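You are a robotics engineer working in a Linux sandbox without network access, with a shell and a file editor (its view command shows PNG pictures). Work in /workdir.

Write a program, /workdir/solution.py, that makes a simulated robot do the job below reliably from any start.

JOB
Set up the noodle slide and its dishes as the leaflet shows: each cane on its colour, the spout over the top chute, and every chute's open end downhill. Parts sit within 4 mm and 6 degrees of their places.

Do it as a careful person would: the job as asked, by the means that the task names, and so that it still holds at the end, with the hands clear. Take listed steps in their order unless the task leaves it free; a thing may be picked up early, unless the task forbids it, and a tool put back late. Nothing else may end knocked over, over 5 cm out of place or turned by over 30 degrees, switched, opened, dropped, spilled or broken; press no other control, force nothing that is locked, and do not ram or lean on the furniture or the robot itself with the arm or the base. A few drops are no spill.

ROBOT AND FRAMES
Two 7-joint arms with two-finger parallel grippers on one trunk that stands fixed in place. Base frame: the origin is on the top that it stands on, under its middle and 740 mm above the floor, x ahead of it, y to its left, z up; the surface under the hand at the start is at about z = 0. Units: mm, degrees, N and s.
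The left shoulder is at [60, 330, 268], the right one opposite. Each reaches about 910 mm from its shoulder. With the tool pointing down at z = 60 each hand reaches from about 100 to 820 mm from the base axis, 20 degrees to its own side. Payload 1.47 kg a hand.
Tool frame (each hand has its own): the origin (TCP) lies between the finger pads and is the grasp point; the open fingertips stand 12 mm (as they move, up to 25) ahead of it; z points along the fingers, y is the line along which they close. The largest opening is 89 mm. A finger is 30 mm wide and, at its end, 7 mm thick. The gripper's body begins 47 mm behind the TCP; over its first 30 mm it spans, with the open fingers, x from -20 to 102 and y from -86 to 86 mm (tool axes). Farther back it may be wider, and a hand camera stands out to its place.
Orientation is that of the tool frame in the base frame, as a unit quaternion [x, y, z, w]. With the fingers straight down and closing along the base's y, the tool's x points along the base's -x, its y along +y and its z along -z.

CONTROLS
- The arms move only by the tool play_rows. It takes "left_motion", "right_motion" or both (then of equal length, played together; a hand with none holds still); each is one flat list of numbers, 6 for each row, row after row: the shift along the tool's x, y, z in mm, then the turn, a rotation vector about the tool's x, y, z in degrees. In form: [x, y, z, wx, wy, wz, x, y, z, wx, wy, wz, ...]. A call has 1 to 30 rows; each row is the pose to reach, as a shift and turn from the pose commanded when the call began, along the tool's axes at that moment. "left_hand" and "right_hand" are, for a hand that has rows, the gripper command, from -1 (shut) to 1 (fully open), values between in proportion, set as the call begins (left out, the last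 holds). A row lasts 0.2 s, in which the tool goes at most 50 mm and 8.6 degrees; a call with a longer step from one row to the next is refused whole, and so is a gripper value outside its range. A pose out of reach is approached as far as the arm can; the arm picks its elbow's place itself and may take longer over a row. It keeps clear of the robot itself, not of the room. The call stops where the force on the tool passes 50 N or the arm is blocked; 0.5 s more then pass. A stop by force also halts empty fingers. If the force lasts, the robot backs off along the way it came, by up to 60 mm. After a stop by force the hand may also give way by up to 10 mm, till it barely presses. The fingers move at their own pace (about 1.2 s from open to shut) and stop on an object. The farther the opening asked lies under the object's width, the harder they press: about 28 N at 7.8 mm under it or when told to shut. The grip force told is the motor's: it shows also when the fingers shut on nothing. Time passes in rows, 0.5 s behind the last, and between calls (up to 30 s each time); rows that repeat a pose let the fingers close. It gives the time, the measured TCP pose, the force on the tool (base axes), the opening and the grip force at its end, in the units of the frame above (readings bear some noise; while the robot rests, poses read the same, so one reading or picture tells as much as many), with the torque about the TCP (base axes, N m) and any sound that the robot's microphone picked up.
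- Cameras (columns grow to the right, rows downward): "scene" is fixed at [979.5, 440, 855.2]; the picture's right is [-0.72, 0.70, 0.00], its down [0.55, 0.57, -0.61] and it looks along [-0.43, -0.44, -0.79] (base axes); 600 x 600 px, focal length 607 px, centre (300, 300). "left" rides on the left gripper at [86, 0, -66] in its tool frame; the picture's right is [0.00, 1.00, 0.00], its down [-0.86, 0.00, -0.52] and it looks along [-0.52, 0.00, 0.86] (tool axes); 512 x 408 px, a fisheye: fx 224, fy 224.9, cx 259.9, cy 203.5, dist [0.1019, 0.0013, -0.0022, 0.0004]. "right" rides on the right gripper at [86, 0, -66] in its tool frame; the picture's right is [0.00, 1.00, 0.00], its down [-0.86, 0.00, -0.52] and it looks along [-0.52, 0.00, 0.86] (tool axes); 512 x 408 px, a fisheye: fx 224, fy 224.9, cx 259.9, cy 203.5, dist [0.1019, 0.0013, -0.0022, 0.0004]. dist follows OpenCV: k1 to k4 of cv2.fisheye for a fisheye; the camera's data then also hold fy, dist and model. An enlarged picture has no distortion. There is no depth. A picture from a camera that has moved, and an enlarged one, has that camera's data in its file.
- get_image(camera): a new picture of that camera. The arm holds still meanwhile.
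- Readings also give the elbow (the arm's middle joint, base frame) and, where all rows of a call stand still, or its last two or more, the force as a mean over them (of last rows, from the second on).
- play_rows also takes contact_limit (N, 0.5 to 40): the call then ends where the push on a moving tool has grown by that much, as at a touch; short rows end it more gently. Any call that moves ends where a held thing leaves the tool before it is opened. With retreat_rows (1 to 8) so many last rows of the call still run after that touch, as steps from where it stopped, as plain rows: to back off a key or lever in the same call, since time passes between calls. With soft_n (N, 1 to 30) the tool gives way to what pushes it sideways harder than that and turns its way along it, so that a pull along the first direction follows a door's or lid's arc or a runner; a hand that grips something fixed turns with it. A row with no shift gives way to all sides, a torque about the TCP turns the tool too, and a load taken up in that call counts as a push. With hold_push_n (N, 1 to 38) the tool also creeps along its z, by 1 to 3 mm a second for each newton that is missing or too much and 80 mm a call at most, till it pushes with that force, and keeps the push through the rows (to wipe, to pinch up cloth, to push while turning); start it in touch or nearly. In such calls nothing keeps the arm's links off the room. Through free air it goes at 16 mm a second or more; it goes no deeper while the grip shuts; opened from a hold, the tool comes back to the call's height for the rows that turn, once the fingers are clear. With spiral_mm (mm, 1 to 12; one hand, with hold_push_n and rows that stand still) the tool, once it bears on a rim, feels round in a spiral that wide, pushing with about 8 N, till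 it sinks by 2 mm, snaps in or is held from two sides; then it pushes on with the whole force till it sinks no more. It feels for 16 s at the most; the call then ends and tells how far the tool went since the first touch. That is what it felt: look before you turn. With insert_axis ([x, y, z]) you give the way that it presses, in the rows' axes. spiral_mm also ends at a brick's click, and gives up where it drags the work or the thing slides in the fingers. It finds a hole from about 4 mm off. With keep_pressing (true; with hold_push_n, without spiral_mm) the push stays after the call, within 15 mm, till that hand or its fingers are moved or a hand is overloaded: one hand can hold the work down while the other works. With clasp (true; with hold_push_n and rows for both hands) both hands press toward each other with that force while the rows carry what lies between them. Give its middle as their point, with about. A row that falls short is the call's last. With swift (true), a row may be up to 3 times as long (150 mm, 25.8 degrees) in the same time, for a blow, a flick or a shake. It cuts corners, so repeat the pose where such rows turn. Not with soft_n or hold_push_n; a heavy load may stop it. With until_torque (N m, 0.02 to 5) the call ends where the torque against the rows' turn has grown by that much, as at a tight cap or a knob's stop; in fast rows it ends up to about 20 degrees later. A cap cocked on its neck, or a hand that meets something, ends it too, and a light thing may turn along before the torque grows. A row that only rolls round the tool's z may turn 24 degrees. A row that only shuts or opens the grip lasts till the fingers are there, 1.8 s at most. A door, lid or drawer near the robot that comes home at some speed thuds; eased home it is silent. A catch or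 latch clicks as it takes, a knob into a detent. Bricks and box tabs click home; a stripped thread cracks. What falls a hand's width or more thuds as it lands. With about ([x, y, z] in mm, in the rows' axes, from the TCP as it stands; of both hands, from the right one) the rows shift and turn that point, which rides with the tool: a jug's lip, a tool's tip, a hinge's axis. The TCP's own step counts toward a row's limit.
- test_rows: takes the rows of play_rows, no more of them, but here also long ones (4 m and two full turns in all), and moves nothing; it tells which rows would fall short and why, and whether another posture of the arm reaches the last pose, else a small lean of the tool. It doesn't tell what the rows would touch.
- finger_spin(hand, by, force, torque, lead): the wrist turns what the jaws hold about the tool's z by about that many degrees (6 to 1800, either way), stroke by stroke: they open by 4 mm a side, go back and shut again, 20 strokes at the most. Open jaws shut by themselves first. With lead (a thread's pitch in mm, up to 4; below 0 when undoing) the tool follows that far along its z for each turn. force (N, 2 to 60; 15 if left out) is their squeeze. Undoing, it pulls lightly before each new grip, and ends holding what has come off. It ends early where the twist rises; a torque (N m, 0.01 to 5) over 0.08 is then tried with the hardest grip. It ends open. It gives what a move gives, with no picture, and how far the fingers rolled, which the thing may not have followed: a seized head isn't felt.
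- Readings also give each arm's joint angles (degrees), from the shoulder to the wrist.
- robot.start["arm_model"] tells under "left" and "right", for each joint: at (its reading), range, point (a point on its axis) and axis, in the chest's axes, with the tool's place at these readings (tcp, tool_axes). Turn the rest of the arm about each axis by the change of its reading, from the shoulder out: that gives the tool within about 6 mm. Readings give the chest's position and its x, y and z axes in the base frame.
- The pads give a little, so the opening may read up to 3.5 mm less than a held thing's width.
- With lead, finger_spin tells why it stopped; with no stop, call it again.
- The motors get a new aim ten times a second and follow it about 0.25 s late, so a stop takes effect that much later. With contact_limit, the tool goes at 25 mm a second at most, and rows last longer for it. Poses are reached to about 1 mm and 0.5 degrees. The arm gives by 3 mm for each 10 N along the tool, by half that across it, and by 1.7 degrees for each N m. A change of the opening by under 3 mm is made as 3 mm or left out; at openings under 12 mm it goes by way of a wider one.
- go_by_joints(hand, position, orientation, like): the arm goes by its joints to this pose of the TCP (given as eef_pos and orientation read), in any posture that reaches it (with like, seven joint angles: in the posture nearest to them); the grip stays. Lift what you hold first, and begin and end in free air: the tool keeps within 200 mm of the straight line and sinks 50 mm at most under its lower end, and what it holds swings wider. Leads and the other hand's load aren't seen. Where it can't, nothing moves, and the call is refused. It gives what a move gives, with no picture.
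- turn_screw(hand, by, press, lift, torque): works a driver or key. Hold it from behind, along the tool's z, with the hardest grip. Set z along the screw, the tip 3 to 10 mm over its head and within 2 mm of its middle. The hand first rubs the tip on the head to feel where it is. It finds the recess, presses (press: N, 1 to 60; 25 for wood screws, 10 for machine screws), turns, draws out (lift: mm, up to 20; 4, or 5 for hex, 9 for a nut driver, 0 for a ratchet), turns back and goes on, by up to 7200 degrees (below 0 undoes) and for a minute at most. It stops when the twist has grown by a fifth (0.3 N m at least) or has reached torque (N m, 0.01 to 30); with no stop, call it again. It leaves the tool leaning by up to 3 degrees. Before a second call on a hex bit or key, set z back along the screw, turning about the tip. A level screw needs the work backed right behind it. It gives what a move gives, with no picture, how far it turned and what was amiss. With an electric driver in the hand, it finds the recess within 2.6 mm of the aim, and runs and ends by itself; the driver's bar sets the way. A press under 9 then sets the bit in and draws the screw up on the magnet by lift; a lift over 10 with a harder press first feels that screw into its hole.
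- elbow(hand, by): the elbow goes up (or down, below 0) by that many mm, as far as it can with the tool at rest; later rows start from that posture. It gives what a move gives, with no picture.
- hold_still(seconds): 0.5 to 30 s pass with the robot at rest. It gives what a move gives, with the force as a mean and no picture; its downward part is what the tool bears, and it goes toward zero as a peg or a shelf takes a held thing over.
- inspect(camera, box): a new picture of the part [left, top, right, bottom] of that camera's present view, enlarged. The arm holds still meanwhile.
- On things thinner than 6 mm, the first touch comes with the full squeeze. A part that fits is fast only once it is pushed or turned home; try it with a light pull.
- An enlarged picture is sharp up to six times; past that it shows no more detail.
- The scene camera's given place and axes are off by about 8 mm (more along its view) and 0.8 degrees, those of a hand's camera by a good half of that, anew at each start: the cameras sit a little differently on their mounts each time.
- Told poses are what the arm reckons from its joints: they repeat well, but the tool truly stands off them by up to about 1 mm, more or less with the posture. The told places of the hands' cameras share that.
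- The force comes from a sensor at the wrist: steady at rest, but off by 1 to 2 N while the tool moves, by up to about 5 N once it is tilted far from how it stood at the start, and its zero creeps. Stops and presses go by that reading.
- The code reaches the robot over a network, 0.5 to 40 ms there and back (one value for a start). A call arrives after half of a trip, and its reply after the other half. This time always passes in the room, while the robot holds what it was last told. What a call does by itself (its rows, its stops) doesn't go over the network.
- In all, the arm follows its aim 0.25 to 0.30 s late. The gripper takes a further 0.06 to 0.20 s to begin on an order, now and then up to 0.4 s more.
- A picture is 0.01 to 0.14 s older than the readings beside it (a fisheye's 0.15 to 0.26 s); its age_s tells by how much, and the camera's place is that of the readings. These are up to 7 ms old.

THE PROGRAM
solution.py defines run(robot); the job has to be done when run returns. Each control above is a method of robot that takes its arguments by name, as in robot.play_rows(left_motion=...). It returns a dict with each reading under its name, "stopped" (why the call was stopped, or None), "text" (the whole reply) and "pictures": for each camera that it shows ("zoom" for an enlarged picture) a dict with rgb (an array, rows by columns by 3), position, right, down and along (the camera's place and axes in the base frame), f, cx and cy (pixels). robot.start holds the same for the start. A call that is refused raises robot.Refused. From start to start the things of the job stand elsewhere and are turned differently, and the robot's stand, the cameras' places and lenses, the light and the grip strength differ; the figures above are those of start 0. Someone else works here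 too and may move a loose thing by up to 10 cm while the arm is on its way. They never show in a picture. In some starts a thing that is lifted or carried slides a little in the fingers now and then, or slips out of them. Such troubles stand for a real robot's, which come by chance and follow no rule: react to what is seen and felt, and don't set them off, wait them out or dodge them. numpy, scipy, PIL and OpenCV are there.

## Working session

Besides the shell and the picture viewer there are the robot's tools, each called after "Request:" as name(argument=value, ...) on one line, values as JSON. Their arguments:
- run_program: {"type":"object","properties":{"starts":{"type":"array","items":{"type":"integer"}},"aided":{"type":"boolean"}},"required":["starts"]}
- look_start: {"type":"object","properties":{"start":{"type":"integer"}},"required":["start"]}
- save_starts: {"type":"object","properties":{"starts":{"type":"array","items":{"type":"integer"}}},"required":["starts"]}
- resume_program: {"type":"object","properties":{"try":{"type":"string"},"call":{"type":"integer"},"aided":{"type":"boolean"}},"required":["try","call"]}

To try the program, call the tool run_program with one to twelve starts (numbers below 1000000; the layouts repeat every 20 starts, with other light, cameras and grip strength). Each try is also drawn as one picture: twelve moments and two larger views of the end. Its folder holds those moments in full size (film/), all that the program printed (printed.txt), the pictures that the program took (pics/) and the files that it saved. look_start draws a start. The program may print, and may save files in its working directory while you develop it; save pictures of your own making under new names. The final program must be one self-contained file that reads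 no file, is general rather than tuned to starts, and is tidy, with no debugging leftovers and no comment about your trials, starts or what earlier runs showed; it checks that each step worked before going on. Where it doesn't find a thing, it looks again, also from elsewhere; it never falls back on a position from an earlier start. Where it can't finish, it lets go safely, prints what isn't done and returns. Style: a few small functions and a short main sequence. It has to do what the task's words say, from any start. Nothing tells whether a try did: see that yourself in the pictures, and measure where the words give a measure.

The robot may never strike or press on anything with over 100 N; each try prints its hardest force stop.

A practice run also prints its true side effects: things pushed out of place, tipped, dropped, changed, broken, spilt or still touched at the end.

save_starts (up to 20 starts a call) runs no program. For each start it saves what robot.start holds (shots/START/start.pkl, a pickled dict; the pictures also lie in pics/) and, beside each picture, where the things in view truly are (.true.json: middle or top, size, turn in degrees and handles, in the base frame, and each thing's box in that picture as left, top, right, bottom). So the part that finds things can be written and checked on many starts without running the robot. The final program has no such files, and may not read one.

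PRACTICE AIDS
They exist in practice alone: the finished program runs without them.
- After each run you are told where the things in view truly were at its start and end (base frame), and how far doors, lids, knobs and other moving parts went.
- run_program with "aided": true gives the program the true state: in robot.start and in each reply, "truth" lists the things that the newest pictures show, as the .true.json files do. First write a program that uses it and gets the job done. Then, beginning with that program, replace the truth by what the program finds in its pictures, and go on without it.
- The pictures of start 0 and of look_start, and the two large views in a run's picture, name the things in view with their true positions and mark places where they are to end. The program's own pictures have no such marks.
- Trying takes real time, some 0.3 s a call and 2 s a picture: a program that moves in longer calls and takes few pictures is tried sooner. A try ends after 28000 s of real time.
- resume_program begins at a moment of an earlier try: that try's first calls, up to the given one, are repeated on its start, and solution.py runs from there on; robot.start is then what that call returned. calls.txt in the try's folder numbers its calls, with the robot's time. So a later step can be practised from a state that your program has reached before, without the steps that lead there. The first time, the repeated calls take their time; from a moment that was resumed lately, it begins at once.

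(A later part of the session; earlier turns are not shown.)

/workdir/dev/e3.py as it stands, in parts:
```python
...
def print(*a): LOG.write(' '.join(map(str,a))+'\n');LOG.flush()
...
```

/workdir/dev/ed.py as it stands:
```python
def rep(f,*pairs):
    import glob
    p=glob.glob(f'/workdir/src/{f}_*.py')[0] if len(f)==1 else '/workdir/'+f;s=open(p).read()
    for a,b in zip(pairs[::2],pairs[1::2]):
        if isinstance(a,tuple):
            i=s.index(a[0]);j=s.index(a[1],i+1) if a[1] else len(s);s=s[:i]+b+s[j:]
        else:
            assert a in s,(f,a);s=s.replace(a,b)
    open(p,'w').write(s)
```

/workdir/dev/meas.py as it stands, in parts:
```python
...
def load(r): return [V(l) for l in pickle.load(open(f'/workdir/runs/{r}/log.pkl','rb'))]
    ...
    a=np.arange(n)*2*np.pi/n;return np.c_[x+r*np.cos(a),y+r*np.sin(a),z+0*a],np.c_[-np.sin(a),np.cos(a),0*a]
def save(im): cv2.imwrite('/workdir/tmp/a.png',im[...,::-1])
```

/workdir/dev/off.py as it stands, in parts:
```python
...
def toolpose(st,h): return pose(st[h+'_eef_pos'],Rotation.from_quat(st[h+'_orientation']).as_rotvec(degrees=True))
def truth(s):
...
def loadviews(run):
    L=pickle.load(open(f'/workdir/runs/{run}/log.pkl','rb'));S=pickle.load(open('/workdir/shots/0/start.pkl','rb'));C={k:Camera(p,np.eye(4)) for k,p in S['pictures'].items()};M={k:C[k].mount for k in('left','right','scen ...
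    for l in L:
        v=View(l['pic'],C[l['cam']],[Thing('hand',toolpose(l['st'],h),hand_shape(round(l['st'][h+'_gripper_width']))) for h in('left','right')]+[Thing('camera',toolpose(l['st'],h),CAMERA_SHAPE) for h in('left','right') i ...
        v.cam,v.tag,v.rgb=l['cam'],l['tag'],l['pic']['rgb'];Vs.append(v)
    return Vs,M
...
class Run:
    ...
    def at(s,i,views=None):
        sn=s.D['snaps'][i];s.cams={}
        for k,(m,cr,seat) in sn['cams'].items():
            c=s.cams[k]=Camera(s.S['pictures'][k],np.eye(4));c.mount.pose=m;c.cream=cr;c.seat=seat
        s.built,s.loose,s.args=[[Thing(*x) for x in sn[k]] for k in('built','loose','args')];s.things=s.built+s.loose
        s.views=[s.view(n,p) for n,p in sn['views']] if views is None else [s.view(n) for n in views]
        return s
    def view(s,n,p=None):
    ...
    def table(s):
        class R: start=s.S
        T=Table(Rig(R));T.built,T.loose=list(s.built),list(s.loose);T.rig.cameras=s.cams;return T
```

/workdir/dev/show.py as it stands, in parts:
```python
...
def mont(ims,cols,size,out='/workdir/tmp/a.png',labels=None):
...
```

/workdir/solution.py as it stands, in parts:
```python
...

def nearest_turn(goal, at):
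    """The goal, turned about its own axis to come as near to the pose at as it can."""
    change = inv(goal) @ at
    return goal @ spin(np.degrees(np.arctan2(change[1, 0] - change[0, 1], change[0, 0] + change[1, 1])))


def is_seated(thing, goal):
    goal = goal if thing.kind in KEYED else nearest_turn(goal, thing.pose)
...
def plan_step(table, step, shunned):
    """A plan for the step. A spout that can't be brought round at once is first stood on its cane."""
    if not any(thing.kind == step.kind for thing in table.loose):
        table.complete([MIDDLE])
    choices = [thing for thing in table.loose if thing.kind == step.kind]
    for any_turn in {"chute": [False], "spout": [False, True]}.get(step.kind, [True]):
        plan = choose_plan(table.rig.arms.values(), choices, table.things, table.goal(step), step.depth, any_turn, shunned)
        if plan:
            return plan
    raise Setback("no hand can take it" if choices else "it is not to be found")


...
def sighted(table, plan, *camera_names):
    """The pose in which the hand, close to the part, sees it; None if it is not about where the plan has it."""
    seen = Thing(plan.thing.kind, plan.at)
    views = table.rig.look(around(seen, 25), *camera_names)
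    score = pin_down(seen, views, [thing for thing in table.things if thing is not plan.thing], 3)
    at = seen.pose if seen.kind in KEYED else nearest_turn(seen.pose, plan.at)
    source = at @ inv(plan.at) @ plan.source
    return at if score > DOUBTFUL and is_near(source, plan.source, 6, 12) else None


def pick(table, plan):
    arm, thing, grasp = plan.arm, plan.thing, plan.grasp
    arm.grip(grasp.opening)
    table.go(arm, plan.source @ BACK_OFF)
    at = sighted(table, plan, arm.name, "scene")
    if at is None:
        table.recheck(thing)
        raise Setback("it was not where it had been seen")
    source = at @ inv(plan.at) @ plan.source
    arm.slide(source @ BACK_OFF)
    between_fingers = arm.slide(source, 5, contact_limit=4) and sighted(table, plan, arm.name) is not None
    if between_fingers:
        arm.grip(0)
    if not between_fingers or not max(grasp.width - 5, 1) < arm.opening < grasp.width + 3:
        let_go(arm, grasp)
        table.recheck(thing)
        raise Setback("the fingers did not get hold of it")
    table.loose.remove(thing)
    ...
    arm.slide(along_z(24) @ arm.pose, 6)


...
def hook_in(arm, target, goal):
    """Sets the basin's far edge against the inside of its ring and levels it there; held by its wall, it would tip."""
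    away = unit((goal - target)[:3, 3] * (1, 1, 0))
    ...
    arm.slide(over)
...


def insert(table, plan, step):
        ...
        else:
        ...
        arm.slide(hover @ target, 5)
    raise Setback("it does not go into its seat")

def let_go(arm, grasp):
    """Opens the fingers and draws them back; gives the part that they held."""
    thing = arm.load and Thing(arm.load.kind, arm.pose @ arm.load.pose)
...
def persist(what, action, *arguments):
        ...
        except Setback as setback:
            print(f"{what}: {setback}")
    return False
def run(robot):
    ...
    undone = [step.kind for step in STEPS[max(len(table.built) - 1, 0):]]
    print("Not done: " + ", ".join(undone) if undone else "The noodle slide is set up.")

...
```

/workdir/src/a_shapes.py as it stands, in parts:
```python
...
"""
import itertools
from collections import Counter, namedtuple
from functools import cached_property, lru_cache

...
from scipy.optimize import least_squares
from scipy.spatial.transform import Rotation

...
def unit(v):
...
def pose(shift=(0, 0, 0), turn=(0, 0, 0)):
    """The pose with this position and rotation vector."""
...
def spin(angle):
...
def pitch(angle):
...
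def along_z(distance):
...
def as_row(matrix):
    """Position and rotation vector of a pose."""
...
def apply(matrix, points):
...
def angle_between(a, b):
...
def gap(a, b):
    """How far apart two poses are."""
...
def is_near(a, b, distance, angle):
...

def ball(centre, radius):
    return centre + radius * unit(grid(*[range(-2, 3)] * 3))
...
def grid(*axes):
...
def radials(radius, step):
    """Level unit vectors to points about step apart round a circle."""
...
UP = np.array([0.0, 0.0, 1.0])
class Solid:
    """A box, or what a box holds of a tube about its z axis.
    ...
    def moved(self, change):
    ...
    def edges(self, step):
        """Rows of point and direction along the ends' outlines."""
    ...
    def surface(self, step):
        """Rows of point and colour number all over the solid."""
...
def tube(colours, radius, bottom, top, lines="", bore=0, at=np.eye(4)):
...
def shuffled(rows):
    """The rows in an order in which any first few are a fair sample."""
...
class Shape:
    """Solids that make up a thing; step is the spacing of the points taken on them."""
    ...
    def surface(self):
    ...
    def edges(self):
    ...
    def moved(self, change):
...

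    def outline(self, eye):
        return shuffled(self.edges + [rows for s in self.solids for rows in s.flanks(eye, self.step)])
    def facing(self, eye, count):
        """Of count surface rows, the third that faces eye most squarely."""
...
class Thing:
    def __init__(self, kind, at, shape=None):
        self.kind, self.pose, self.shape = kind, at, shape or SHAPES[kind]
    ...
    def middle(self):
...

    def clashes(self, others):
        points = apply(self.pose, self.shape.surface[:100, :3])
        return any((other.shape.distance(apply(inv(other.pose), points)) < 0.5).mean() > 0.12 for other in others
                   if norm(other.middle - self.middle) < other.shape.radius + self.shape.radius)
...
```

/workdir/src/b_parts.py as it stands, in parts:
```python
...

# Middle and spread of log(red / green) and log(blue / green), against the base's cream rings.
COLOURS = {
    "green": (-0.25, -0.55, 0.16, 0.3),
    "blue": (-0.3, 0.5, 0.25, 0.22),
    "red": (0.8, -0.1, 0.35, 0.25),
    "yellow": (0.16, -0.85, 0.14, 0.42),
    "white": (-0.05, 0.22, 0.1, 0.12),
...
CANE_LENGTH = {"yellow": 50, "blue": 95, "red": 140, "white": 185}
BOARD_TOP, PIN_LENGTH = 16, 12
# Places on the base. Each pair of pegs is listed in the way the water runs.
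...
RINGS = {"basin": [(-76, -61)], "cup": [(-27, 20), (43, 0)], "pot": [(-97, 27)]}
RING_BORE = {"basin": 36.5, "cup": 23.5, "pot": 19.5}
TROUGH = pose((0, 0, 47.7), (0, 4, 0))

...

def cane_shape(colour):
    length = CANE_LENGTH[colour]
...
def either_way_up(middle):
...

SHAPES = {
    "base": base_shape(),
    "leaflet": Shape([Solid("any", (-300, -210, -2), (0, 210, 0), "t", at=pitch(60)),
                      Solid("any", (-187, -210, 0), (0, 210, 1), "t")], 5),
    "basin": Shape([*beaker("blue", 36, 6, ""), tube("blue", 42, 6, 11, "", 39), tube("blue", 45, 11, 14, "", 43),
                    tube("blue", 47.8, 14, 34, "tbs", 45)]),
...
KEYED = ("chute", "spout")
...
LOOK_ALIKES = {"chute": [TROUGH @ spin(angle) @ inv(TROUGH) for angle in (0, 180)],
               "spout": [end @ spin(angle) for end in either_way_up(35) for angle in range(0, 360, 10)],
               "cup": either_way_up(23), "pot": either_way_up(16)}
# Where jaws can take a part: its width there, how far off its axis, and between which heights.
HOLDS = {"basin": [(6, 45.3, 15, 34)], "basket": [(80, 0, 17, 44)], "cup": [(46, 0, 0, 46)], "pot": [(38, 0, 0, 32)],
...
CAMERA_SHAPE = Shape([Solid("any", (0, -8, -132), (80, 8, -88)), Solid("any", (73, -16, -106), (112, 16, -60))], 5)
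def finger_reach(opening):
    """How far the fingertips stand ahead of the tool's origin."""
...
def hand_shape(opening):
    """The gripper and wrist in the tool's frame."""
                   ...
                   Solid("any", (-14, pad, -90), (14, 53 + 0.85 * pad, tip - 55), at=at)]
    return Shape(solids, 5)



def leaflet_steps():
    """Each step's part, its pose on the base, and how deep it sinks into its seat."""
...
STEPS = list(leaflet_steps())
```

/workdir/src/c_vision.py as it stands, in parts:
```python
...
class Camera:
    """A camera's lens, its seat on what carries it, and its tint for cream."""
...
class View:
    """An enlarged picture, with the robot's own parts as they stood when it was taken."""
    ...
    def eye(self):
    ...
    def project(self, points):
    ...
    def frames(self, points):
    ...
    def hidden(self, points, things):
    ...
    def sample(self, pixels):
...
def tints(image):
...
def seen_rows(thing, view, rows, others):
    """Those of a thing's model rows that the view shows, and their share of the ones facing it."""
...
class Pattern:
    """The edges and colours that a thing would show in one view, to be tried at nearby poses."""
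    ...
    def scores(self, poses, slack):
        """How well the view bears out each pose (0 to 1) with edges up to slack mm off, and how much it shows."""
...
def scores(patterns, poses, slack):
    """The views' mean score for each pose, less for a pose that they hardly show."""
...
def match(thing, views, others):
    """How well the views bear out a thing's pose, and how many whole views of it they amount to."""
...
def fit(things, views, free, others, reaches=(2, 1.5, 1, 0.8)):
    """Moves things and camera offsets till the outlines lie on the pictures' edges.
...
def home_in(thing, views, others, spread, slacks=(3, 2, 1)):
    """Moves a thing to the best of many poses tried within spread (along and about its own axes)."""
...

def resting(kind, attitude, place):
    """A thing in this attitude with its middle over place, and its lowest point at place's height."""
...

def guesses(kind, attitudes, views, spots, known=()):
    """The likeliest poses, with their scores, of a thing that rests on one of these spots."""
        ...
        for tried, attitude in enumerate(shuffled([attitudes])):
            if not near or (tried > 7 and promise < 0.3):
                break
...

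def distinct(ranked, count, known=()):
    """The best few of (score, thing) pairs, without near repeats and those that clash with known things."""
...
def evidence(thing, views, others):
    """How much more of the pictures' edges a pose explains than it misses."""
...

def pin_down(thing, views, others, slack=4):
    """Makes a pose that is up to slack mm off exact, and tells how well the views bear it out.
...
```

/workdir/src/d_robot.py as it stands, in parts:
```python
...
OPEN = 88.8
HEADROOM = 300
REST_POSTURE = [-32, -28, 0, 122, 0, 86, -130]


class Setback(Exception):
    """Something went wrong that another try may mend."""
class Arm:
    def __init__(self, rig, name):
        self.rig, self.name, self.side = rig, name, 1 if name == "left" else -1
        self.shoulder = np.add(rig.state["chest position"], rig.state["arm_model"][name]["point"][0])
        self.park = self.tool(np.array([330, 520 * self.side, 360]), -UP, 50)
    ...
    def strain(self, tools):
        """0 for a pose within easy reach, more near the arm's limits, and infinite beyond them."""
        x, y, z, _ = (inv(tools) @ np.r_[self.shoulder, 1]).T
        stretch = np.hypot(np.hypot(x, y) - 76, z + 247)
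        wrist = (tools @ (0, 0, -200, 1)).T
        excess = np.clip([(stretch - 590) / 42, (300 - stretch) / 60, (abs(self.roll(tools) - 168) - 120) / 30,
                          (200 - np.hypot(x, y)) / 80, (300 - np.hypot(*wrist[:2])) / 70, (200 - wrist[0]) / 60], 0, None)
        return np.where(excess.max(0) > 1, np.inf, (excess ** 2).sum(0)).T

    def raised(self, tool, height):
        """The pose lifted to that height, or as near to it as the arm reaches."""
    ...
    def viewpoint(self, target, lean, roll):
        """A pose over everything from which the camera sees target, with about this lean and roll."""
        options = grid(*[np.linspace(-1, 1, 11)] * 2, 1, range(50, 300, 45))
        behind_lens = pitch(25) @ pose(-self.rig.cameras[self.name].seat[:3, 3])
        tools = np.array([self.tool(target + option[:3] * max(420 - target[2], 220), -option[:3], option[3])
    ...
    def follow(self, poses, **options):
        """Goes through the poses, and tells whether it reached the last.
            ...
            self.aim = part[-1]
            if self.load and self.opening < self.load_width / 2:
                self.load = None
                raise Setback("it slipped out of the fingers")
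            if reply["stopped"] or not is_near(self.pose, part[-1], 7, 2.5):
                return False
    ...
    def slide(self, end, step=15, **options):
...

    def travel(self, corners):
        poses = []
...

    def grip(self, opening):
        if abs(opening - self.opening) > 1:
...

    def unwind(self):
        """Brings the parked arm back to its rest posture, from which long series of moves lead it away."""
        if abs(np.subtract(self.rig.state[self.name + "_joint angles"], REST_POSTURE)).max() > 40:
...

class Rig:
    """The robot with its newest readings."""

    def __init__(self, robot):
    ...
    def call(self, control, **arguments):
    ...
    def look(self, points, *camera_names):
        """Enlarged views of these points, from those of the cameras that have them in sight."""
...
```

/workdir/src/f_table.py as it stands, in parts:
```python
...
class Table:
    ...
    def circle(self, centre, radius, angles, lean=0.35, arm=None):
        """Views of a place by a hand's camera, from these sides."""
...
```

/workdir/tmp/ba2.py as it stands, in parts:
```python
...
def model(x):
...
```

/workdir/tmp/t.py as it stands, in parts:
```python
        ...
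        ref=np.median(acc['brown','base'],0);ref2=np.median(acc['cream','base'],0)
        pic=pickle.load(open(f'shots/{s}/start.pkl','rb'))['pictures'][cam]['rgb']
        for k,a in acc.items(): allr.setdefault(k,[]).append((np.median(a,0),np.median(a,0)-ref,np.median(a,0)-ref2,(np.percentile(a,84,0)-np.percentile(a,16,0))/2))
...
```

```bash
cd /workdir && cat > tmp/col.py <<'E'
from off import *
out=[]
for s in range(40):
    S=pickle.load(open(f'shots/{s}/start.pkl','rb'));p=S['pictures']['scene'];cam=Camera(p,np.eye(4))
    v=View(p,cam,[Thing('hand',toolpose(S,h),hand_shape(89)) for h in('left','right')]);T=truth(s)
    for t in T: home_in(t,[v],T,(6,6,6,0,0,0),(6,3,2))
    base=[t for t in T if t.kind=='base'][0]
    rings=apply(base.pose,np.vstack([(x,y,BOARD_TOP+6)+(RING_BORE[k]+2)*radials(20,4) for k in RINGS for x,y in RINGS[k]]))
    cr=np.median(tints(v.sample(v.project(rings)[None])[0]),0)
    for t in T:
        rows,_=seen_rows(t,v,t.shape.facing(apply(inv(t.pose),v.eye),900),T)
        if len(rows)<30: continue
        if Pattern(t,v,T,400).edges(t.pose[None],2)[0][0]<0.6: continue
        ti=tints(v.sample(v.project(apply(t.pose,rows[:,:3]))[None])[0].clip(0))-cr
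        for c in np.unique(rows[:,3]):
            m=rows[:,3]==c
            if m.sum()>10: out.append((s,t.kind,list(COLOURS)[int(c)],ti[m]))
pickle.dump(out,open('tmp/col.pkl','wb'))
im=np.full((900,900,3),255,np.uint8)
cols=dict(green=(0,160,0),blue=(0,0,255),red=(255,0,0),yellow=(200,200,0),white=(120,120,120),cream=(255,140,0),wicker=(200,0,200),brown=(90,40,0))
P=lambda t:(int(350+t[0]*380),int(370-t[1]*380))
for s,k,c,ti in out: cv2.circle(im,P(np.median(ti,0)),3 if k!='lid' else 5,cols[c],-1 if k!='lid' else 1)
for c in cols: cv2.ellipse(im,P(COLOURS[c]),tuple(int(380*1.58*x) for x in COLOURS[c][2:]),0,0,360,cols[c])
cv2.imwrite('tmp/a.png',im[...,::-1])
for c in cols:
    a=np.array([np.median(ti,0) for s,k,cc,ti in out if cc==c]);w,V=np.linalg.eigh(np.cov(a.T));print(c,len(a),a.mean(0),np.sqrt(w),V[:,1])
E
./py tmp/col.py
```

```text
green 260 [-0.09 -0.48] [0.07 0.15] [0.51 0.86]
blue 117 [-0.24  0.33] [0.07 0.13] [-0.51  0.86]
red 111 [ 0.62 -0.32] [0.11 0.14] [-0.21  0.98]
yellow 102 [ 0.17 -0.81] [0.05 0.22] [-0.15  0.99]
white 80 [0.05 0.09] [0.02 0.09] [-0.61  0.79]
cream 434 [ 0.01 -0.05] [0.03 0.07] [-0.65  0.76]
wicker 40 [ 0.19 -0.26] [0.02 0.07] [-0.63  0.78]
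brown 40 [ 0.36 -0.06] [0.02 0.07] [-0.71  0.71]
```

View /workdir/tmp/a.png

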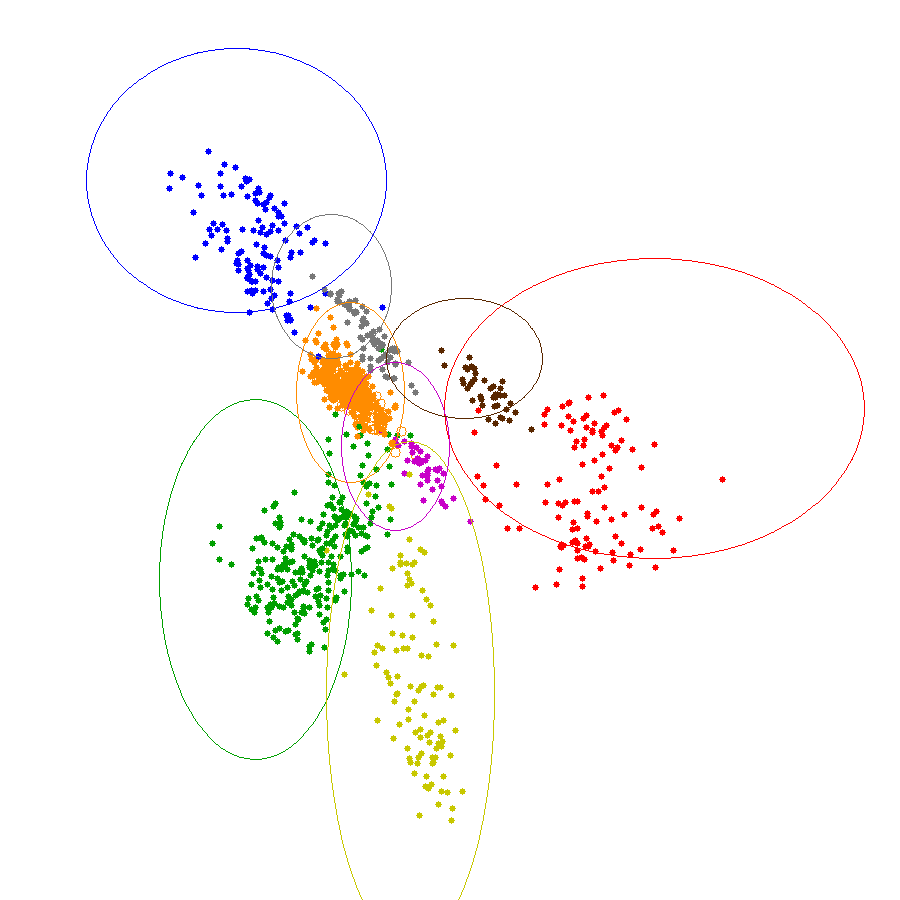

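```bash
cd /workdir && ./py - <<'E'
from ed import rep
rep('c',('def tints(image):','def seen_rows'),'''def tints(image):
    """Warmth, which changes much with the light, and hue from green to purple, which changes little."""
    return np.log(np.float32(image) + 6) @ np.float32([(0.62, 0.78), (0.16, -1.4), (-0.78, 0.62)])


''','np.float32([0.14, -0.34])','np.float32([0.35, -0.1])')
rep('b','"white": 185','"white": 180')
E
cat > dev/col.py <<'E'
from off import *
out=[]
for name in sys.argv[1:]:
    r=Run(name);done=set()
    for i,sn in enumerate(r.D['snaps']):
        if sn['name'] not in('pin_down end','align end'): continue
        key=(sn['name'],sn['args'][0][0],tuple(np.round(sn['args'][0][1][:3,3]/15)),len(sn['views']))
        if key in done: continue
        done.add(key);r.at(i)
        for v in r.views:
          for t in [r.args[0]]+(r.built[:1] if sn['name'][0]=='a' else []):
            T=[x for x in r.things if gap(x.pose,r.args[0].pose)>10]+r.args
            rows,_=seen_rows(t,v,t.shape.facing(apply(inv(t.pose),v.eye),900),T)
            if len(rows)<30 or Pattern(t,v,T,400).edges(t.pose[None],.8)[0][0]<0.65: continue
            cr=v.camera.cream if name>'012' else v.camera.cream@[[.62,.78],[-.78,.62]]
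            ti=tints(v.sample(v.project(apply(t.pose,rows[:,:3]))[None])[0].clip(0))-cr
            for c in np.unique(rows[:,3]):
                m=rows[:,3]==c
                if m.sum()>10: out.append((name,t.kind,list(COLOURS)[int(c)],ti[m]))
im=np.full((900,900,3),255,np.uint8)
cols=dict(green=(0,160,0),blue=(0,0,255),red=(255,0,0),yellow=(200,200,0),white=(120,120,120),cream=(255,140,0),wicker=(200,0,200),brown=(90,40,0))
P=lambda t:(int(400+t[0]*400),int(450-t[1]*400))
for s,k,c,ti in out: cv2.circle(im,P(np.median(ti,0)),2 if k!='lid' else 4,cols[c],-1 if k!='lid' else 1)
for c in cols: cv2.ellipse(im,P(COLOURS[c]),tuple(int(400*1.58*x) for x in COLOURS[c][2:]),0,0,360,cols[c])
cv2.imwrite('tmp/a.png',im[...,::-1])
for c in cols:
    a=np.array([np.median(ti,0) for s,k,cc,ti in out if cc==c]);b=np.vstack([ti for s,k,cc,ti in out if cc==c]);print(c,len(a),np.percentile(a,[2,50,98],axis=0).T.ravel(),np.percentile(b,[10,90],axis=0).T.ravel())
E
./py dev/col.py 011_start{0,1,2,3}
```

```text
green 173 [ 0.12  0.3   0.56 -0.64 -0.55 -0.29] [ 0.08  0.56 -0.69 -0.12]
blue 56 [-0.86 -0.53 -0.09  0.06  0.13  0.23] [-0.75 -0.26  0.04  0.21]
red 58 [0.43 0.62 0.91 0.42 0.54 0.84] [0.14 0.91 0.13 0.88]
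yellow 69 [ 0.56  0.9   1.39 -0.79 -0.47 -0.24] [ 0.48  1.39 -0.79 -0.19]
white 70 [-0.25 -0.06  0.05  0.09  0.12  0.18] [-0.27  0.08  0.07  0.18]
cream 287 [-0.09  0.09  0.23 -0.04  0.01  0.13] [-0.04  0.26 -0.05  0.08]
wicker 27 [ 0.21  0.33  0.56 -0.07  0.    0.03] [ 0.12  0.67 -0.14  0.04]
brown 117 [-0.03  0.15  0.28  0.23  0.26  0.32] [-0.02  0.31  0.16  0.32]
```

```bash
cd /workdir && ./py - <<'E'
from ed import rep
rep('b',('# Middle and spread of log','    "any"'),'''# Middle and spread of warmth and hue, against the base's cream rings.
COLOURS = {
    "green": (0.3, -0.55, 0.3, 0.19),
    "blue": (-0.58, 0.13, 0.3, 0.12),
    "red": (0.62, 0.62, 0.35, 0.22),
    "yellow": (0.95, -0.5, 0.38, 0.25),
    "white": (-0.08, 0.12, 0.22, 0.07),
    "cream": (0.09, 0.0, 0.22, 0.07),
    "wicker": (0.36, -0.02, 0.28, 0.08),
    "brown": (0.15, 0.26, 0.22, 0.07),
''')
from off import *
S=pickle.load(open('shots/0/start.pkl','rb'))
for k,v in S['arm_model']['right'].items(): print(k,np.array(v).tolist())
ims=[]
# orthophotos of the trays at z=10 from the last wide scene views
for run in ('011_start1','011_start3','011_start0','011_start2'):
    r=Run(run);r.at(len(r.D['snaps'])-1,[])
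    for c in ((560,-320),(560,260)):
        best=None
        for n in range(len(r.D['views'])-1,0,-1):
            d=r.D['views'][n]
            if d['cam']!='scene' or d['pic']['f']>1500: continue
            v=r.view(n)
            if v.frames(grid((c[0]-130,c[0]+130),(c[1]-100,c[1]+100),10)).all(): break
        g=grid(np.arange(-220,220,1.)+c[0],np.arange(-220,220,1.)+c[1],10)
        ims.append(np.uint8(v.sample(v.project(g).reshape(440,440,2)).clip(0,255)))
mont(ims[::2]+ims[1::2],4,440)
E
```

```text
at [60.76, -28.68, -23.6, 125.59, -11.14, 81.15, -138.41]
range [[-175.0, 175.0], [-116.0, 118.0], [-175.0, 175.0], [-3.0, 181.0], [-175.0, 175.0], [-95.0, 178.0], [-175.0, 175.0]]
point [[60.0, -330.0, 0.0], [60.0, -330.0, 0.0], [-8.7, -452.7, 257.1], [30.3, -426.1, 280.2], [302.4, -205.3, 302.9], [302.4, -205.3, 302.9], [359.3, -154.8, 206.0]]
axis [[0.0, 0.0, 1.0], [-0.8726, 0.4885, 0.0], [-0.2344, -0.4187, 0.8774], [-0.6281, 0.7541, 0.1921], [0.7398, 0.6552, -0.153], [-0.6628, 0.7488, 0.0011], [0.0, 0.0015, -1.0]]
slides [False, False, False, False, False, False, False]
tcp [359.3, -154.6, 56.2]
tool_axes [[-1.0, 0.0012, 0.0], [0.0012, 1.0, 0.0015], [0.0, 0.0015, -1.0]]
```

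View /workdir/tmp/a.png

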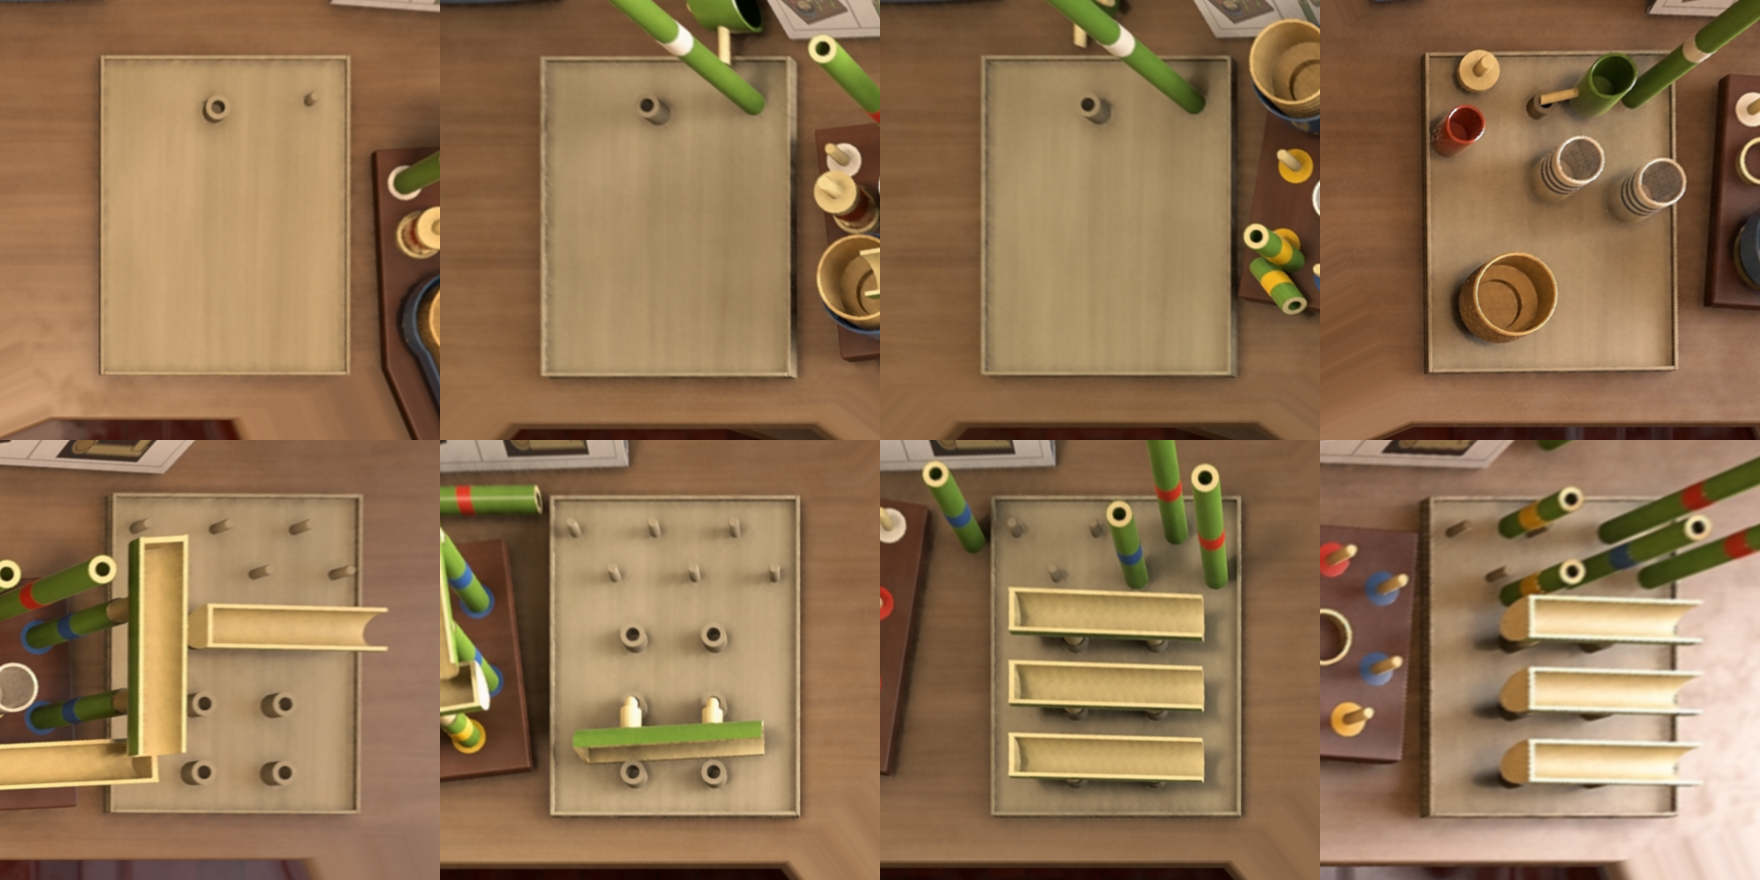

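```bash
cd /workdir && ./lg 011_start2 83 89 170; ./lg 011_start2 319 322 170; for s in 1 3; do ./lg 011_start$s all | grep -A1 "spiral" | grep -v "^--" | cut -c1-75 | head -12; done; ./lg 011_start3 318 380 150 | grep "^ +\|= study\|pin_down\|!!"; ./py - <<'E'
from off import *
for k in ('base','basin','basket','cup','pot','lid','chute','red cane','yellow cane'):
    a=np.array([t.pose[:3,3] for s in range(20) for t in truth(s) if t.kind==k]);print(k,a.min(0),a.max(0))
print([round(as_row(t.pose)[5]) for s in range(20) for t in truth(s) if t.kind=='base'])
E
cat tmp/t3.py
```

```text
 106 327.00 l 19 [315.1 143.5 312.2 7 40.8 67.6] F [-0.4 0.2 0.4] w 88.9 el 435 [-38 -59 69 118 7 95 85] 
>> study s40 call 107 <cup [78 314.3 31 54.9 -10.3 79.6] te [439 -538.1 7.6] tilt 0 yaw 91.0>
 108 350.90 l 29 [355.4 361.4 344.3 -32.8 -24.1 -74.9] F [0 0 -0.4] w 88.9 el 561 [-22 0 4 102 14 121 -98] 
 110 357.80 l 30 [135.2 526.9 369.5 -14.1 -17 114.9] F [-0.1 0.2 0.1] w 88.9 el 544 [-69 -31 4 121 -3 112 46] 
 111 358.70 l 2 [128.1 532.9 370.3 -13.5 -16.7 120.5] F [0.1 -0.1 0] w 88.9 el 544 [-71 -31 4 121 -4 111 50] 
 113 360.00 l 3 [124.8 459.1 359 -11.9 -8.5 116.4] F [0.2 0.2 0] w 88.9 el 486 [-68 -52 7 133 -1 111 50] 
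!! study the left hand has no clear way
 391 1157.20 l 30 [135.7 531.6 370.4 -14.1 -16.9 115] F [-0.2 0.1 -0.2] w 88.9 el 543 [-82 -32 13 120 -1 112 40] 
 392 1158.10 l 2 [128.4 537.6 370.2 -13.6 -16.8 120.6] F [-0.1 0 -0.1] w 88.9 el 544 [-83 -32 13 120 -1 111 44] 
 394 1159.50 l 3 [125.9 463.4 359.4 -11.9 -8.5 117] F [-0.2 -0.1 0.1] w 88.9 el 483 [-80 -53 12 133 1 111 43] 
!! study the left hand has no clear way
 303 658.20 l 3 hold_push_n spiral_mm [676.5 -22 62.2 -0.1 -9.2 -86.8] F [0
 miss False [0.1 1.7 -10.1] [-1.5 0.5 0.1]
 460 956.10 l 3 hold_push_n spiral_mm [518.6 -20.3 200.1 0.8 -0.3 -86.1] F 
 miss True [0 0.2 -0.3] [-0.3 -0.2 0.6]
 469 984.20 l 3 hold_push_n spiral_mm [519.6 -21.7 200.3 1.4 -0.8 -85.6] F 
 miss True [1.2 -1 -0.2] [-0.2 -0.2 1]
 478 1011.90 l 3 hold_push_n spiral_mm [519.2 -20.9 200.2 2.1 -1.3 -87.1] F
 miss True [0.5 -0.1 -0.3] [0 -0.2 -0.4]
 501 1057.90 l 3 hold_push_n spiral_mm [517.7 -20.3 201.3 0.5 0.8 92.8] F [
 miss False [-0.6 0.8 -12.5] [0.5 0.5 -0.2]
 = pin_down s144-145 <chute [607.1 276.5 7.9 -0 -0 90.2] te [-0.1 -1 -0.9] tilt 0 yaw 90.0> v132 3 -> 0.80
 = pin_down s148-149 <chute [606.7 274.1 24.1 57.3 -0.8 89.2] te [-0.6 0.9 -1.3] tilt 88 yaw 89.0> v137,v138,v139,v140,v141 -> 0.62
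 = study s147-150 <chute [606.7 274.1 24.1 57.3 -0.8 89.2] te [-0.6 0.9 -1.3] tilt 88 yaw 89.0> -> True
 + <chute [606.7 274.1 24.1 57.3 -0.8 89.2] te [-0.6 0.9 -1.3] tilt 88 yaw 89.0>
!! try_step it slipped out of the fingers
 = pin_down s155-156 <chute [538.1 275.8 6.6 1.3 -0.3 90] te [0.3 -0.1 0.7] tilt 0 yaw 90.0> v144,v145 3 -> 0.63
 = pin_down s157-158 <chute [539 269.4 7 0.4 7.4 -89.8] te [-0.2 1.3 5.7] tilt 0 yaw 90.0> v146 3 -> 0.45
 = pin_down s160-161 <chute [538.2 274.6 6.5 1 -0.1 90.1] te [0.3 1 0.6] tilt 0 yaw 90.0> v147,v148,v149 -> 0.81
 = study s159-162 <chute [538.2 274.6 6.5 1 -0.1 90.1] te [0.3 1 0.6] tilt 0 yaw 90.0> -> True
!! try_step the fingers did not get hold of it
 = pin_down s167-168 <chute [538.3 275.5 7 1 -0.1 89.9] te [0.1 0.1 0.2] tilt 0 yaw 90.0> v152,v153 3 -> 0.80
 = pin_down s169-170 <chute [538.5 275.9 7.8 0.7 -0.5 90] te [0.2 -0.1 -0.4] tilt 0 yaw 90.0> v154 3 -> 0.80
 + <chute [539.7 308.6 5.6 0.2 -0.2 91.2] te [0.2 0 0.5] tilt 0 yaw 91.0>
!! try_step it slipped out of the fingers
base [ 508. -125.    0.] [614. -10.   0.]
basin [ 587. -355.    6.] [ 666. -236.    6.]
basket [ 600. -475.    6.] [ 682. -367.    6.]
cup [ 465. -431.    6.] [ 568. -217.    6.]
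pot [ 441. -510.    6.] [ 561. -327.    6.]
lid [ 321. -482.   -1.] [ 451. -383.    6.]
chute [489. 175.   6.] [681. 317.   7.]
red cane [380. 235.   6.] [480. 376.   6.]
yellow cane [291. 115.   0.] [572. 364.   6.]
[-7, 93, 86, 97, 95, 92, 90, 96, -83, 92, -177, 86, 94, -85, 89, -84, 90, 91, 98, -92]
from off import *
class R: start=pickle.load(open('shots/0/start.pkl','rb'))
np.set_printoptions(precision=0)
def _row(M): return np.r_[M[:3,3],np.degrees(M[:2,2])]
for s in map(int,sys.argv[1:]):
    T=Table(Rig(R));tr=truth(s);T.built=tr[:1];T.loose=[Thing('leaflet',pose((347,-84,4)))]+tr[1:]+[Thing('white cane',pose((440,-275,6))),Thing('spout',pose((380,-380,21))@spin(200)@pitch(90)@spin(71))]
    for st in STEPS:
        t0=time.time();p=plan_step(T,st,[]);cl=cloud_of(t for t in T.things if t is not p.thing);sh=hand_shape(p.grasp.opening),CAMERA_SHAPE
        print(st.kind,'%.1fs'%(time.time()-t0),p.arm.name,p.grasp.opening,p.grasp.pose[:3,3],_row(p.source),round(p.arm.roll(p.source)),_row(p.target),round(p.arm.roll(p.target)),'room %.1f %.1f'%(clearance(sh,[p.source],cl),clearance(sh,[p.target],cl)))
        T.loose.remove(p.thing);T.built.append(Thing(st.kind,T.goal(st)))
```

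```bash
cd /workdir && cp -r src tmp/src_011 && ./py - <<'E'
from ed import rep
rep('a','import itertools\n','import heapq\nimport itertools\n','from scipy.spatial.transform','from scipy.spatial import KDTree\nfrom scipy.spatial.transform',
'def ball(centre','''def nearest_turn(goal, at):
    """The goal, turned about its own axis to come as near to the pose at as it can."""
    change = inv(goal) @ at
    return goal @ spin(np.degrees(np.arctan2(change[1, 0] - change[0, 1], change[0, 0] + change[1, 1])))


def ball(centre''',
'''    def clashes(self, others):
        points = apply(self.pose, self.shape.surface[:100, :3])
''','''    def copy(self, at=None):
        return Thing(self.kind, self.pose if at is None else at, self.shape)

    def resting(self, attitude, place):
        """A copy in this attitude with its middle over place, and its lowest point at place's height."""
        turned = self.copy(attitude)
        return self.copy(pose(place - np.r_[turned.middle[:2], turned.bottom]) @ attitude)

    def around(self, margin):
        return np.vstack([ball(point, margin) for point in self.points[:40]])

    def clashes(self, others):
        points = apply(self.pose, self.shape.surface[:100, :3]) + 2.5 * UP
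''')
rep('b','BOARD_TOP, PIN_LENGTH = 16, 12','BOARD_TOP, TRAY_TOP, PIN_LENGTH = 16, 6, 12',
'TROUGH = pose','''# Where the trays have sockets for the parts with pins.
SOCKETS = {"chute": [pose((x, 0, 7)) @ spin(90) for x in (-16, 52, 120)], "spout": [pose((-106, -10, 7))]}
TRAYS = {"spout": "dish tray", "chute": "cane tray"}
TROUGH = pose''',
'def cane_shape','''def tray_shape(pegs, sockets):
    solids = [Solid("any", (-160, -125, 0), (160, 125, TRAY_TOP))]
    solids += [Solid("any", (*corner, 0), (160, 125, 10), "t", at=spin(angle))
               for corner in ((156, -125), (-160, 121)) for angle in (0, 180)]
    solids += [tube("any", 5, TRAY_TOP, 22, "ts", at=pose((x, y, 0))) for x, y in pegs]
    solids += [tube("any", 13, -1, PIN_LENGTH, "ts", 7, at) for at in sockets]
    return Shape(solids, 3.5)


def cane_shape''',
'SHAPES = {\n','''def both_ends(width, low, high):
    return [(width, along_z(high), high - low), (width, along_z(low) @ pitch(180), high - low)]


SHAPES = {
''',
'    "basin": Shape(','''    "dish tray": tray_shape([(-115, 85)], SOCKETS["spout"]),
    "cane tray": tray_shape([*grid(-125, (-100, -20, 60)), *grid(-80, (-60, 20, 100))],
                            [at @ pose((x, 0, 0)) for at in SOCKETS["chute"] for x in (-40, 40)]),
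    "basin": Shape(''',
('# Where jaws can take a part','CAMERA_SHAPE'),'''# Strips by which jaws can take a part: its width there, a pose at the strip's end, and how far it runs down from it.
HOLDS = {"basin": [(6, pose((0, 45.3, 34)), 19)], "basket": both_ends(80, 17, 44), "cup": both_ends(46, 0, 46),
         "pot": both_ends(38, 0, 32), "lid": [(14, along_z(27), 15), *both_ends(40, 7, 12)],
         "spout": both_ends(42, 12, 58),
         "chute": [(40, along_z(52), 16),
                   *((7, pose((0, 0, 47.7), (-35, 0, 0)) @ pose((0, 16.5, 9)) @ spin(a), 17) for a in (0, 180)),
                   *((20, pose((-40, 0, 12)) @ pitch(180) @ spin(a), 16) for a in (-90, 90))],
         **{colour + " cane": [(24, along_z(length), length)] for colour, length in CANE_LENGTH.items()}}
''','    return Shape(solids, 5)\n\n\n\n','    return Shape(solids, 5)\n\n\n')
rep('c',('def resting(kind','def distinct'),'''def guesses(model, attitudes, views, spots, known=(), promising=0.3):
    """The likeliest poses, with their scores, of a thing like model that rests on one of these spots."""
    tiles = np.unique((spots[:, :2] - spots[:, :2].min(0)) // 150, axis=0, return_inverse=True)[1].ravel()
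    for tile in range(tiles.max() + 1):
        centre = spots[tiles == tile].mean(0)
        shifts = spots[tiles == tile] - centre
        probes = spots[tiles == tile] + min(model.shape.middle[2], 25) * UP
        shown = {view: view.frames(probes) & ~view.hidden(probes, [*known, *view.robot_parts]) for view in views}
        near = [view for view in views if shown[view].any()]
        promise = 0
        for tried, attitude in enumerate(shuffled([attitudes])):
            if not near or (tried > 7 and promise < promising):
                break
            thing = model.resting(attitude, centre)
            poses = np.tile(thing.pose, (len(shifts), 1, 1))
            poses[:, :3, 3] += shifts
            patterns = [Pattern(thing, view, None, 90) for view in near]
            for pattern in patterns:
                pattern.share = 0.2 + 0.8 * shown[pattern.view]
            merit = scores(patterns, poses, 3.5)
            promise = max(promise, merit.max())
            for _ in range(3):
                best = merit.argmax()
                yield merit[best], model.copy(poses[best].copy())
                merit[norm(shifts - shifts[best], axis=1) < 18] = 0


''',
('def pin_down',None),'''def pin_down(thing, views, others, slack=4, alikes=True):
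    """Makes a pose that is up to slack mm off exact, and tells how well the views bear it out.

    The thing keeps its lean unless another one is clearly better. With alikes, the poses that look alike are tried.
    """
    views = [view for view in views if view.frames(thing.middle)] or views
    others = [other for other in others if other is not thing]
    steady, leaning = thing.copy(), thing.copy()
    for trial, lean in ((steady, (0.3, 0.3)), (leaning, np.minimum(thing.shape.turns(slack)[:2], 10))):
        home_in(trial, views, others, (slack, slack, slack, *lean, 3))
        fit([trial], views, {trial: (3, 3, 3, *lean, 3)}, others)
        if alikes and thing.kind in LOOK_ALIKES:
            trial.pose = max((thing.copy(trial.pose @ change) for change in LOOK_ALIKES[thing.kind]),
                             key=lambda alike: (alike.bottom > -4, evidence(alike, views, others))).pose
            fit([trial], views, {trial: (3, 3, 3, *lean, 8)}, others, (3, 2, 1.5, 1, 0.8))
    clearly = evidence(leaning, views, others) > 1.15 * evidence(steady, views, others)
    thing.pose = (leaning if clearly or 2 < steady.lean < 178 else steady).pose
    return match(thing, views, others)[0]
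''')
rep('a','    def outline(self, eye):','''    def turns(self, distance):
        """The turns about its own axes that move its farthest points by distance."""
        return np.degrees(distance / np.sqrt(self.half_size @ self.half_size - self.half_size ** 2))

    def outline(self, eye):''')
rep('d','REST_POSTURE = [-32, -28, 0, 122, 0, 86, -130]\n','UPPER_ARM, FOREARM, WRIST_OFFSET, WRIST_DEPTH = 298, 351, 76, 247\n',
'np.hypot(np.hypot(x, y) - 76, z + 247)','np.hypot(np.hypot(x, y) - WRIST_OFFSET, z + WRIST_DEPTH)',
'''(200 - wrist[0]) / 60], 0, None)''','''(200 - wrist[0]) / 60,
                          (-self.side * wrist[1] - 220) / 80], 0, None)''',
'    def raised(self','''    def limbs(self, tool):
        """Points along the upper arm and the forearm, with the elbow up."""
        wrist = apply(tool, (*WRIST_OFFSET * unit(apply(inv(tool), self.shoulder)[:2]), -WRIST_DEPTH))
        stretch, out = norm(wrist - self.shoulder), unit(wrist - self.shoulder)
        along = (UPPER_ARM ** 2 - FOREARM ** 2 + stretch ** 2) / (2 * stretch)
        elbow = self.shoulder + along * out + np.sqrt(UPPER_ARM ** 2 - along ** 2) * unit(UP - out[2] * out)
        return np.vstack([np.linspace(self.shoulder, elbow, 8), np.linspace(elbow, wrist, 10)])

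    def raised(self''',
'''        behind_lens = pitch(25)''','''        behind_lens = pitch(25)''',
'''            if self.load and self.opening < self.load_width / 2:
                self.load = None
                raise Setback("it slipped out of the fingers")
''','''            if self.load and (self.opening < self.load_width / 2 or "left the tool" in str(reply["stopped"])):
                self.load = None
                raise Setback("it slipped out of the fingers")
''',
('    def travel(self','    def grip'),'''    def swing(self, end):
        """Goes to a nearby pose in free air by the joints, which undoes the twist that rows put into the arm."""
        x, y, _ = apply(end, -WRIST_DEPTH * UP) - self.shoulder
        now = self.rig.state[self.name + "_joint angles"]
        like = [np.degrees(np.arctan2(-self.side * y, x)), now[1], 0, now[3], 0, now[5], self.roll(end) - 180]
        reply = self.rig.call("go_by_joints", hand=self.name, position=end[:3, 3].tolist(), like=np.array(like).tolist(),
                              orientation=Rotation.from_matrix(end[:3, :3]).as_quat().tolist())
        self.aim = end
        return not reply["stopped"]

    def travel(self, corners):
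        poses = []
        for start, end in zip([self.pose, *corners], corners):
            poses += self.way(start, end, 28 if self.load else 42) + [end] if norm(end - start) > 0.01 else []
        for free, (*part,) in itertools.groupby(poses, lambda tool: not self.load and tool[2, 3] > HEADROOM - 1):
            if free:
                hops = [hop for hop in part[-1:0:-7][::-1] if self.strain(hop) < np.inf]
                through = (self.pose[2, 3] > HEADROOM - 45 or self.follow(part[:1])) and all(map(self.swing, hops))
            else:
                through = self.follow(self.way(self.pose, part[0]) + part[1:])
            if not through:
                raise Setback(f"the {self.name} arm did not get through")

''',
('\n    def unwind','\n\nclass Rig'),'')
E
cat > src/e_plan.py <<'E'


# ---------------------------------------------------------------- planning

AMPLE = 22
BUDGET = 36
BACK_OFF = along_z(-48)
HOVER = 12
Grasp = namedtuple("Grasp", "pose width opening cost")
Plan = namedtuple("Plan", "arm thing at grasp source seat target")


class Seat(Thing):
    """A place for a part: how deep it sinks in there, whether any turn will do, and what speaks against it."""

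    def __init__(self, kind, at, depth, any_turn=True, cost=0):
        super().__init__(kind, at)
        self.depth, self.any_turn, self.cost = depth, any_turn, cost

    def goal(self, at):
        return nearest_turn(self.pose, at) if self.any_turn else self.pose

    def holds(self, thing):
        turn = as_row(inv(self.goal(thing.pose)) @ thing.pose)[3:]
        return thing.kind == self.kind and norm(thing.middle - self.middle) < 3.2 and norm(turn) < 4.5


def cloud_of(things):
    points = np.vstack([thing.points[::2] for thing in things])
    return np.float32(points[points[:, 2] > 3])


def clearance(shapes, tools, cloud):
    """The least room, up to AMPLE, between the cloud and the shapes that the tool carries through these poses."""
    room = AMPLE
    for shape in shapes:
        near = []
        for tool in tools:
            low = apply(tool, shape.middle)[2] - abs(tool[2, :3]) @ shape.half_size - AMPLE
            local = apply(np.float32(inv(tool)), cloud[cloud[:, 2] > low])
            near.append(local[(abs(local - shape.middle) < shape.half_size + AMPLE).all(1)])
        room = shape.distance(np.vstack(near)).min(initial=room)
    return room


def route(arm, start, end, shapes, cloud, lowest=0):
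    """The corners of the lowest clear way up, across and down, or None."""
    best, most = None, 8
    for height in np.arange(max(lowest, min(start[2, 3], end[2, 3])), 480, 20):
        rise, fall = arm.raised(start, height), arm.raised(end, height)
        way = np.array([rise, *arm.way(rise, fall, 20)])
        room = clearance(shapes, way, cloud) if lowest or arm.strain(way[2:]).sum() < np.inf else 0
        if room > most:
            best, most = [rise, fall, end], room
        if room == AMPLE:
            break
    return best


@lru_cache(None)
def grasps(kind):
    """Ways to take a part, as poses of the tool in the part's frame; the cost is low for a firm hold."""
    found = []
    for (width, end, length), tilt in itertools.product(HOLDS[kind], (0, 10, 20, 30, 40, 50, 60, 75, 90)):
        bites = [(2, 10), (5, 6), (10, 6), (10, 10), (14, 14), (20, 6), (20, 18)]
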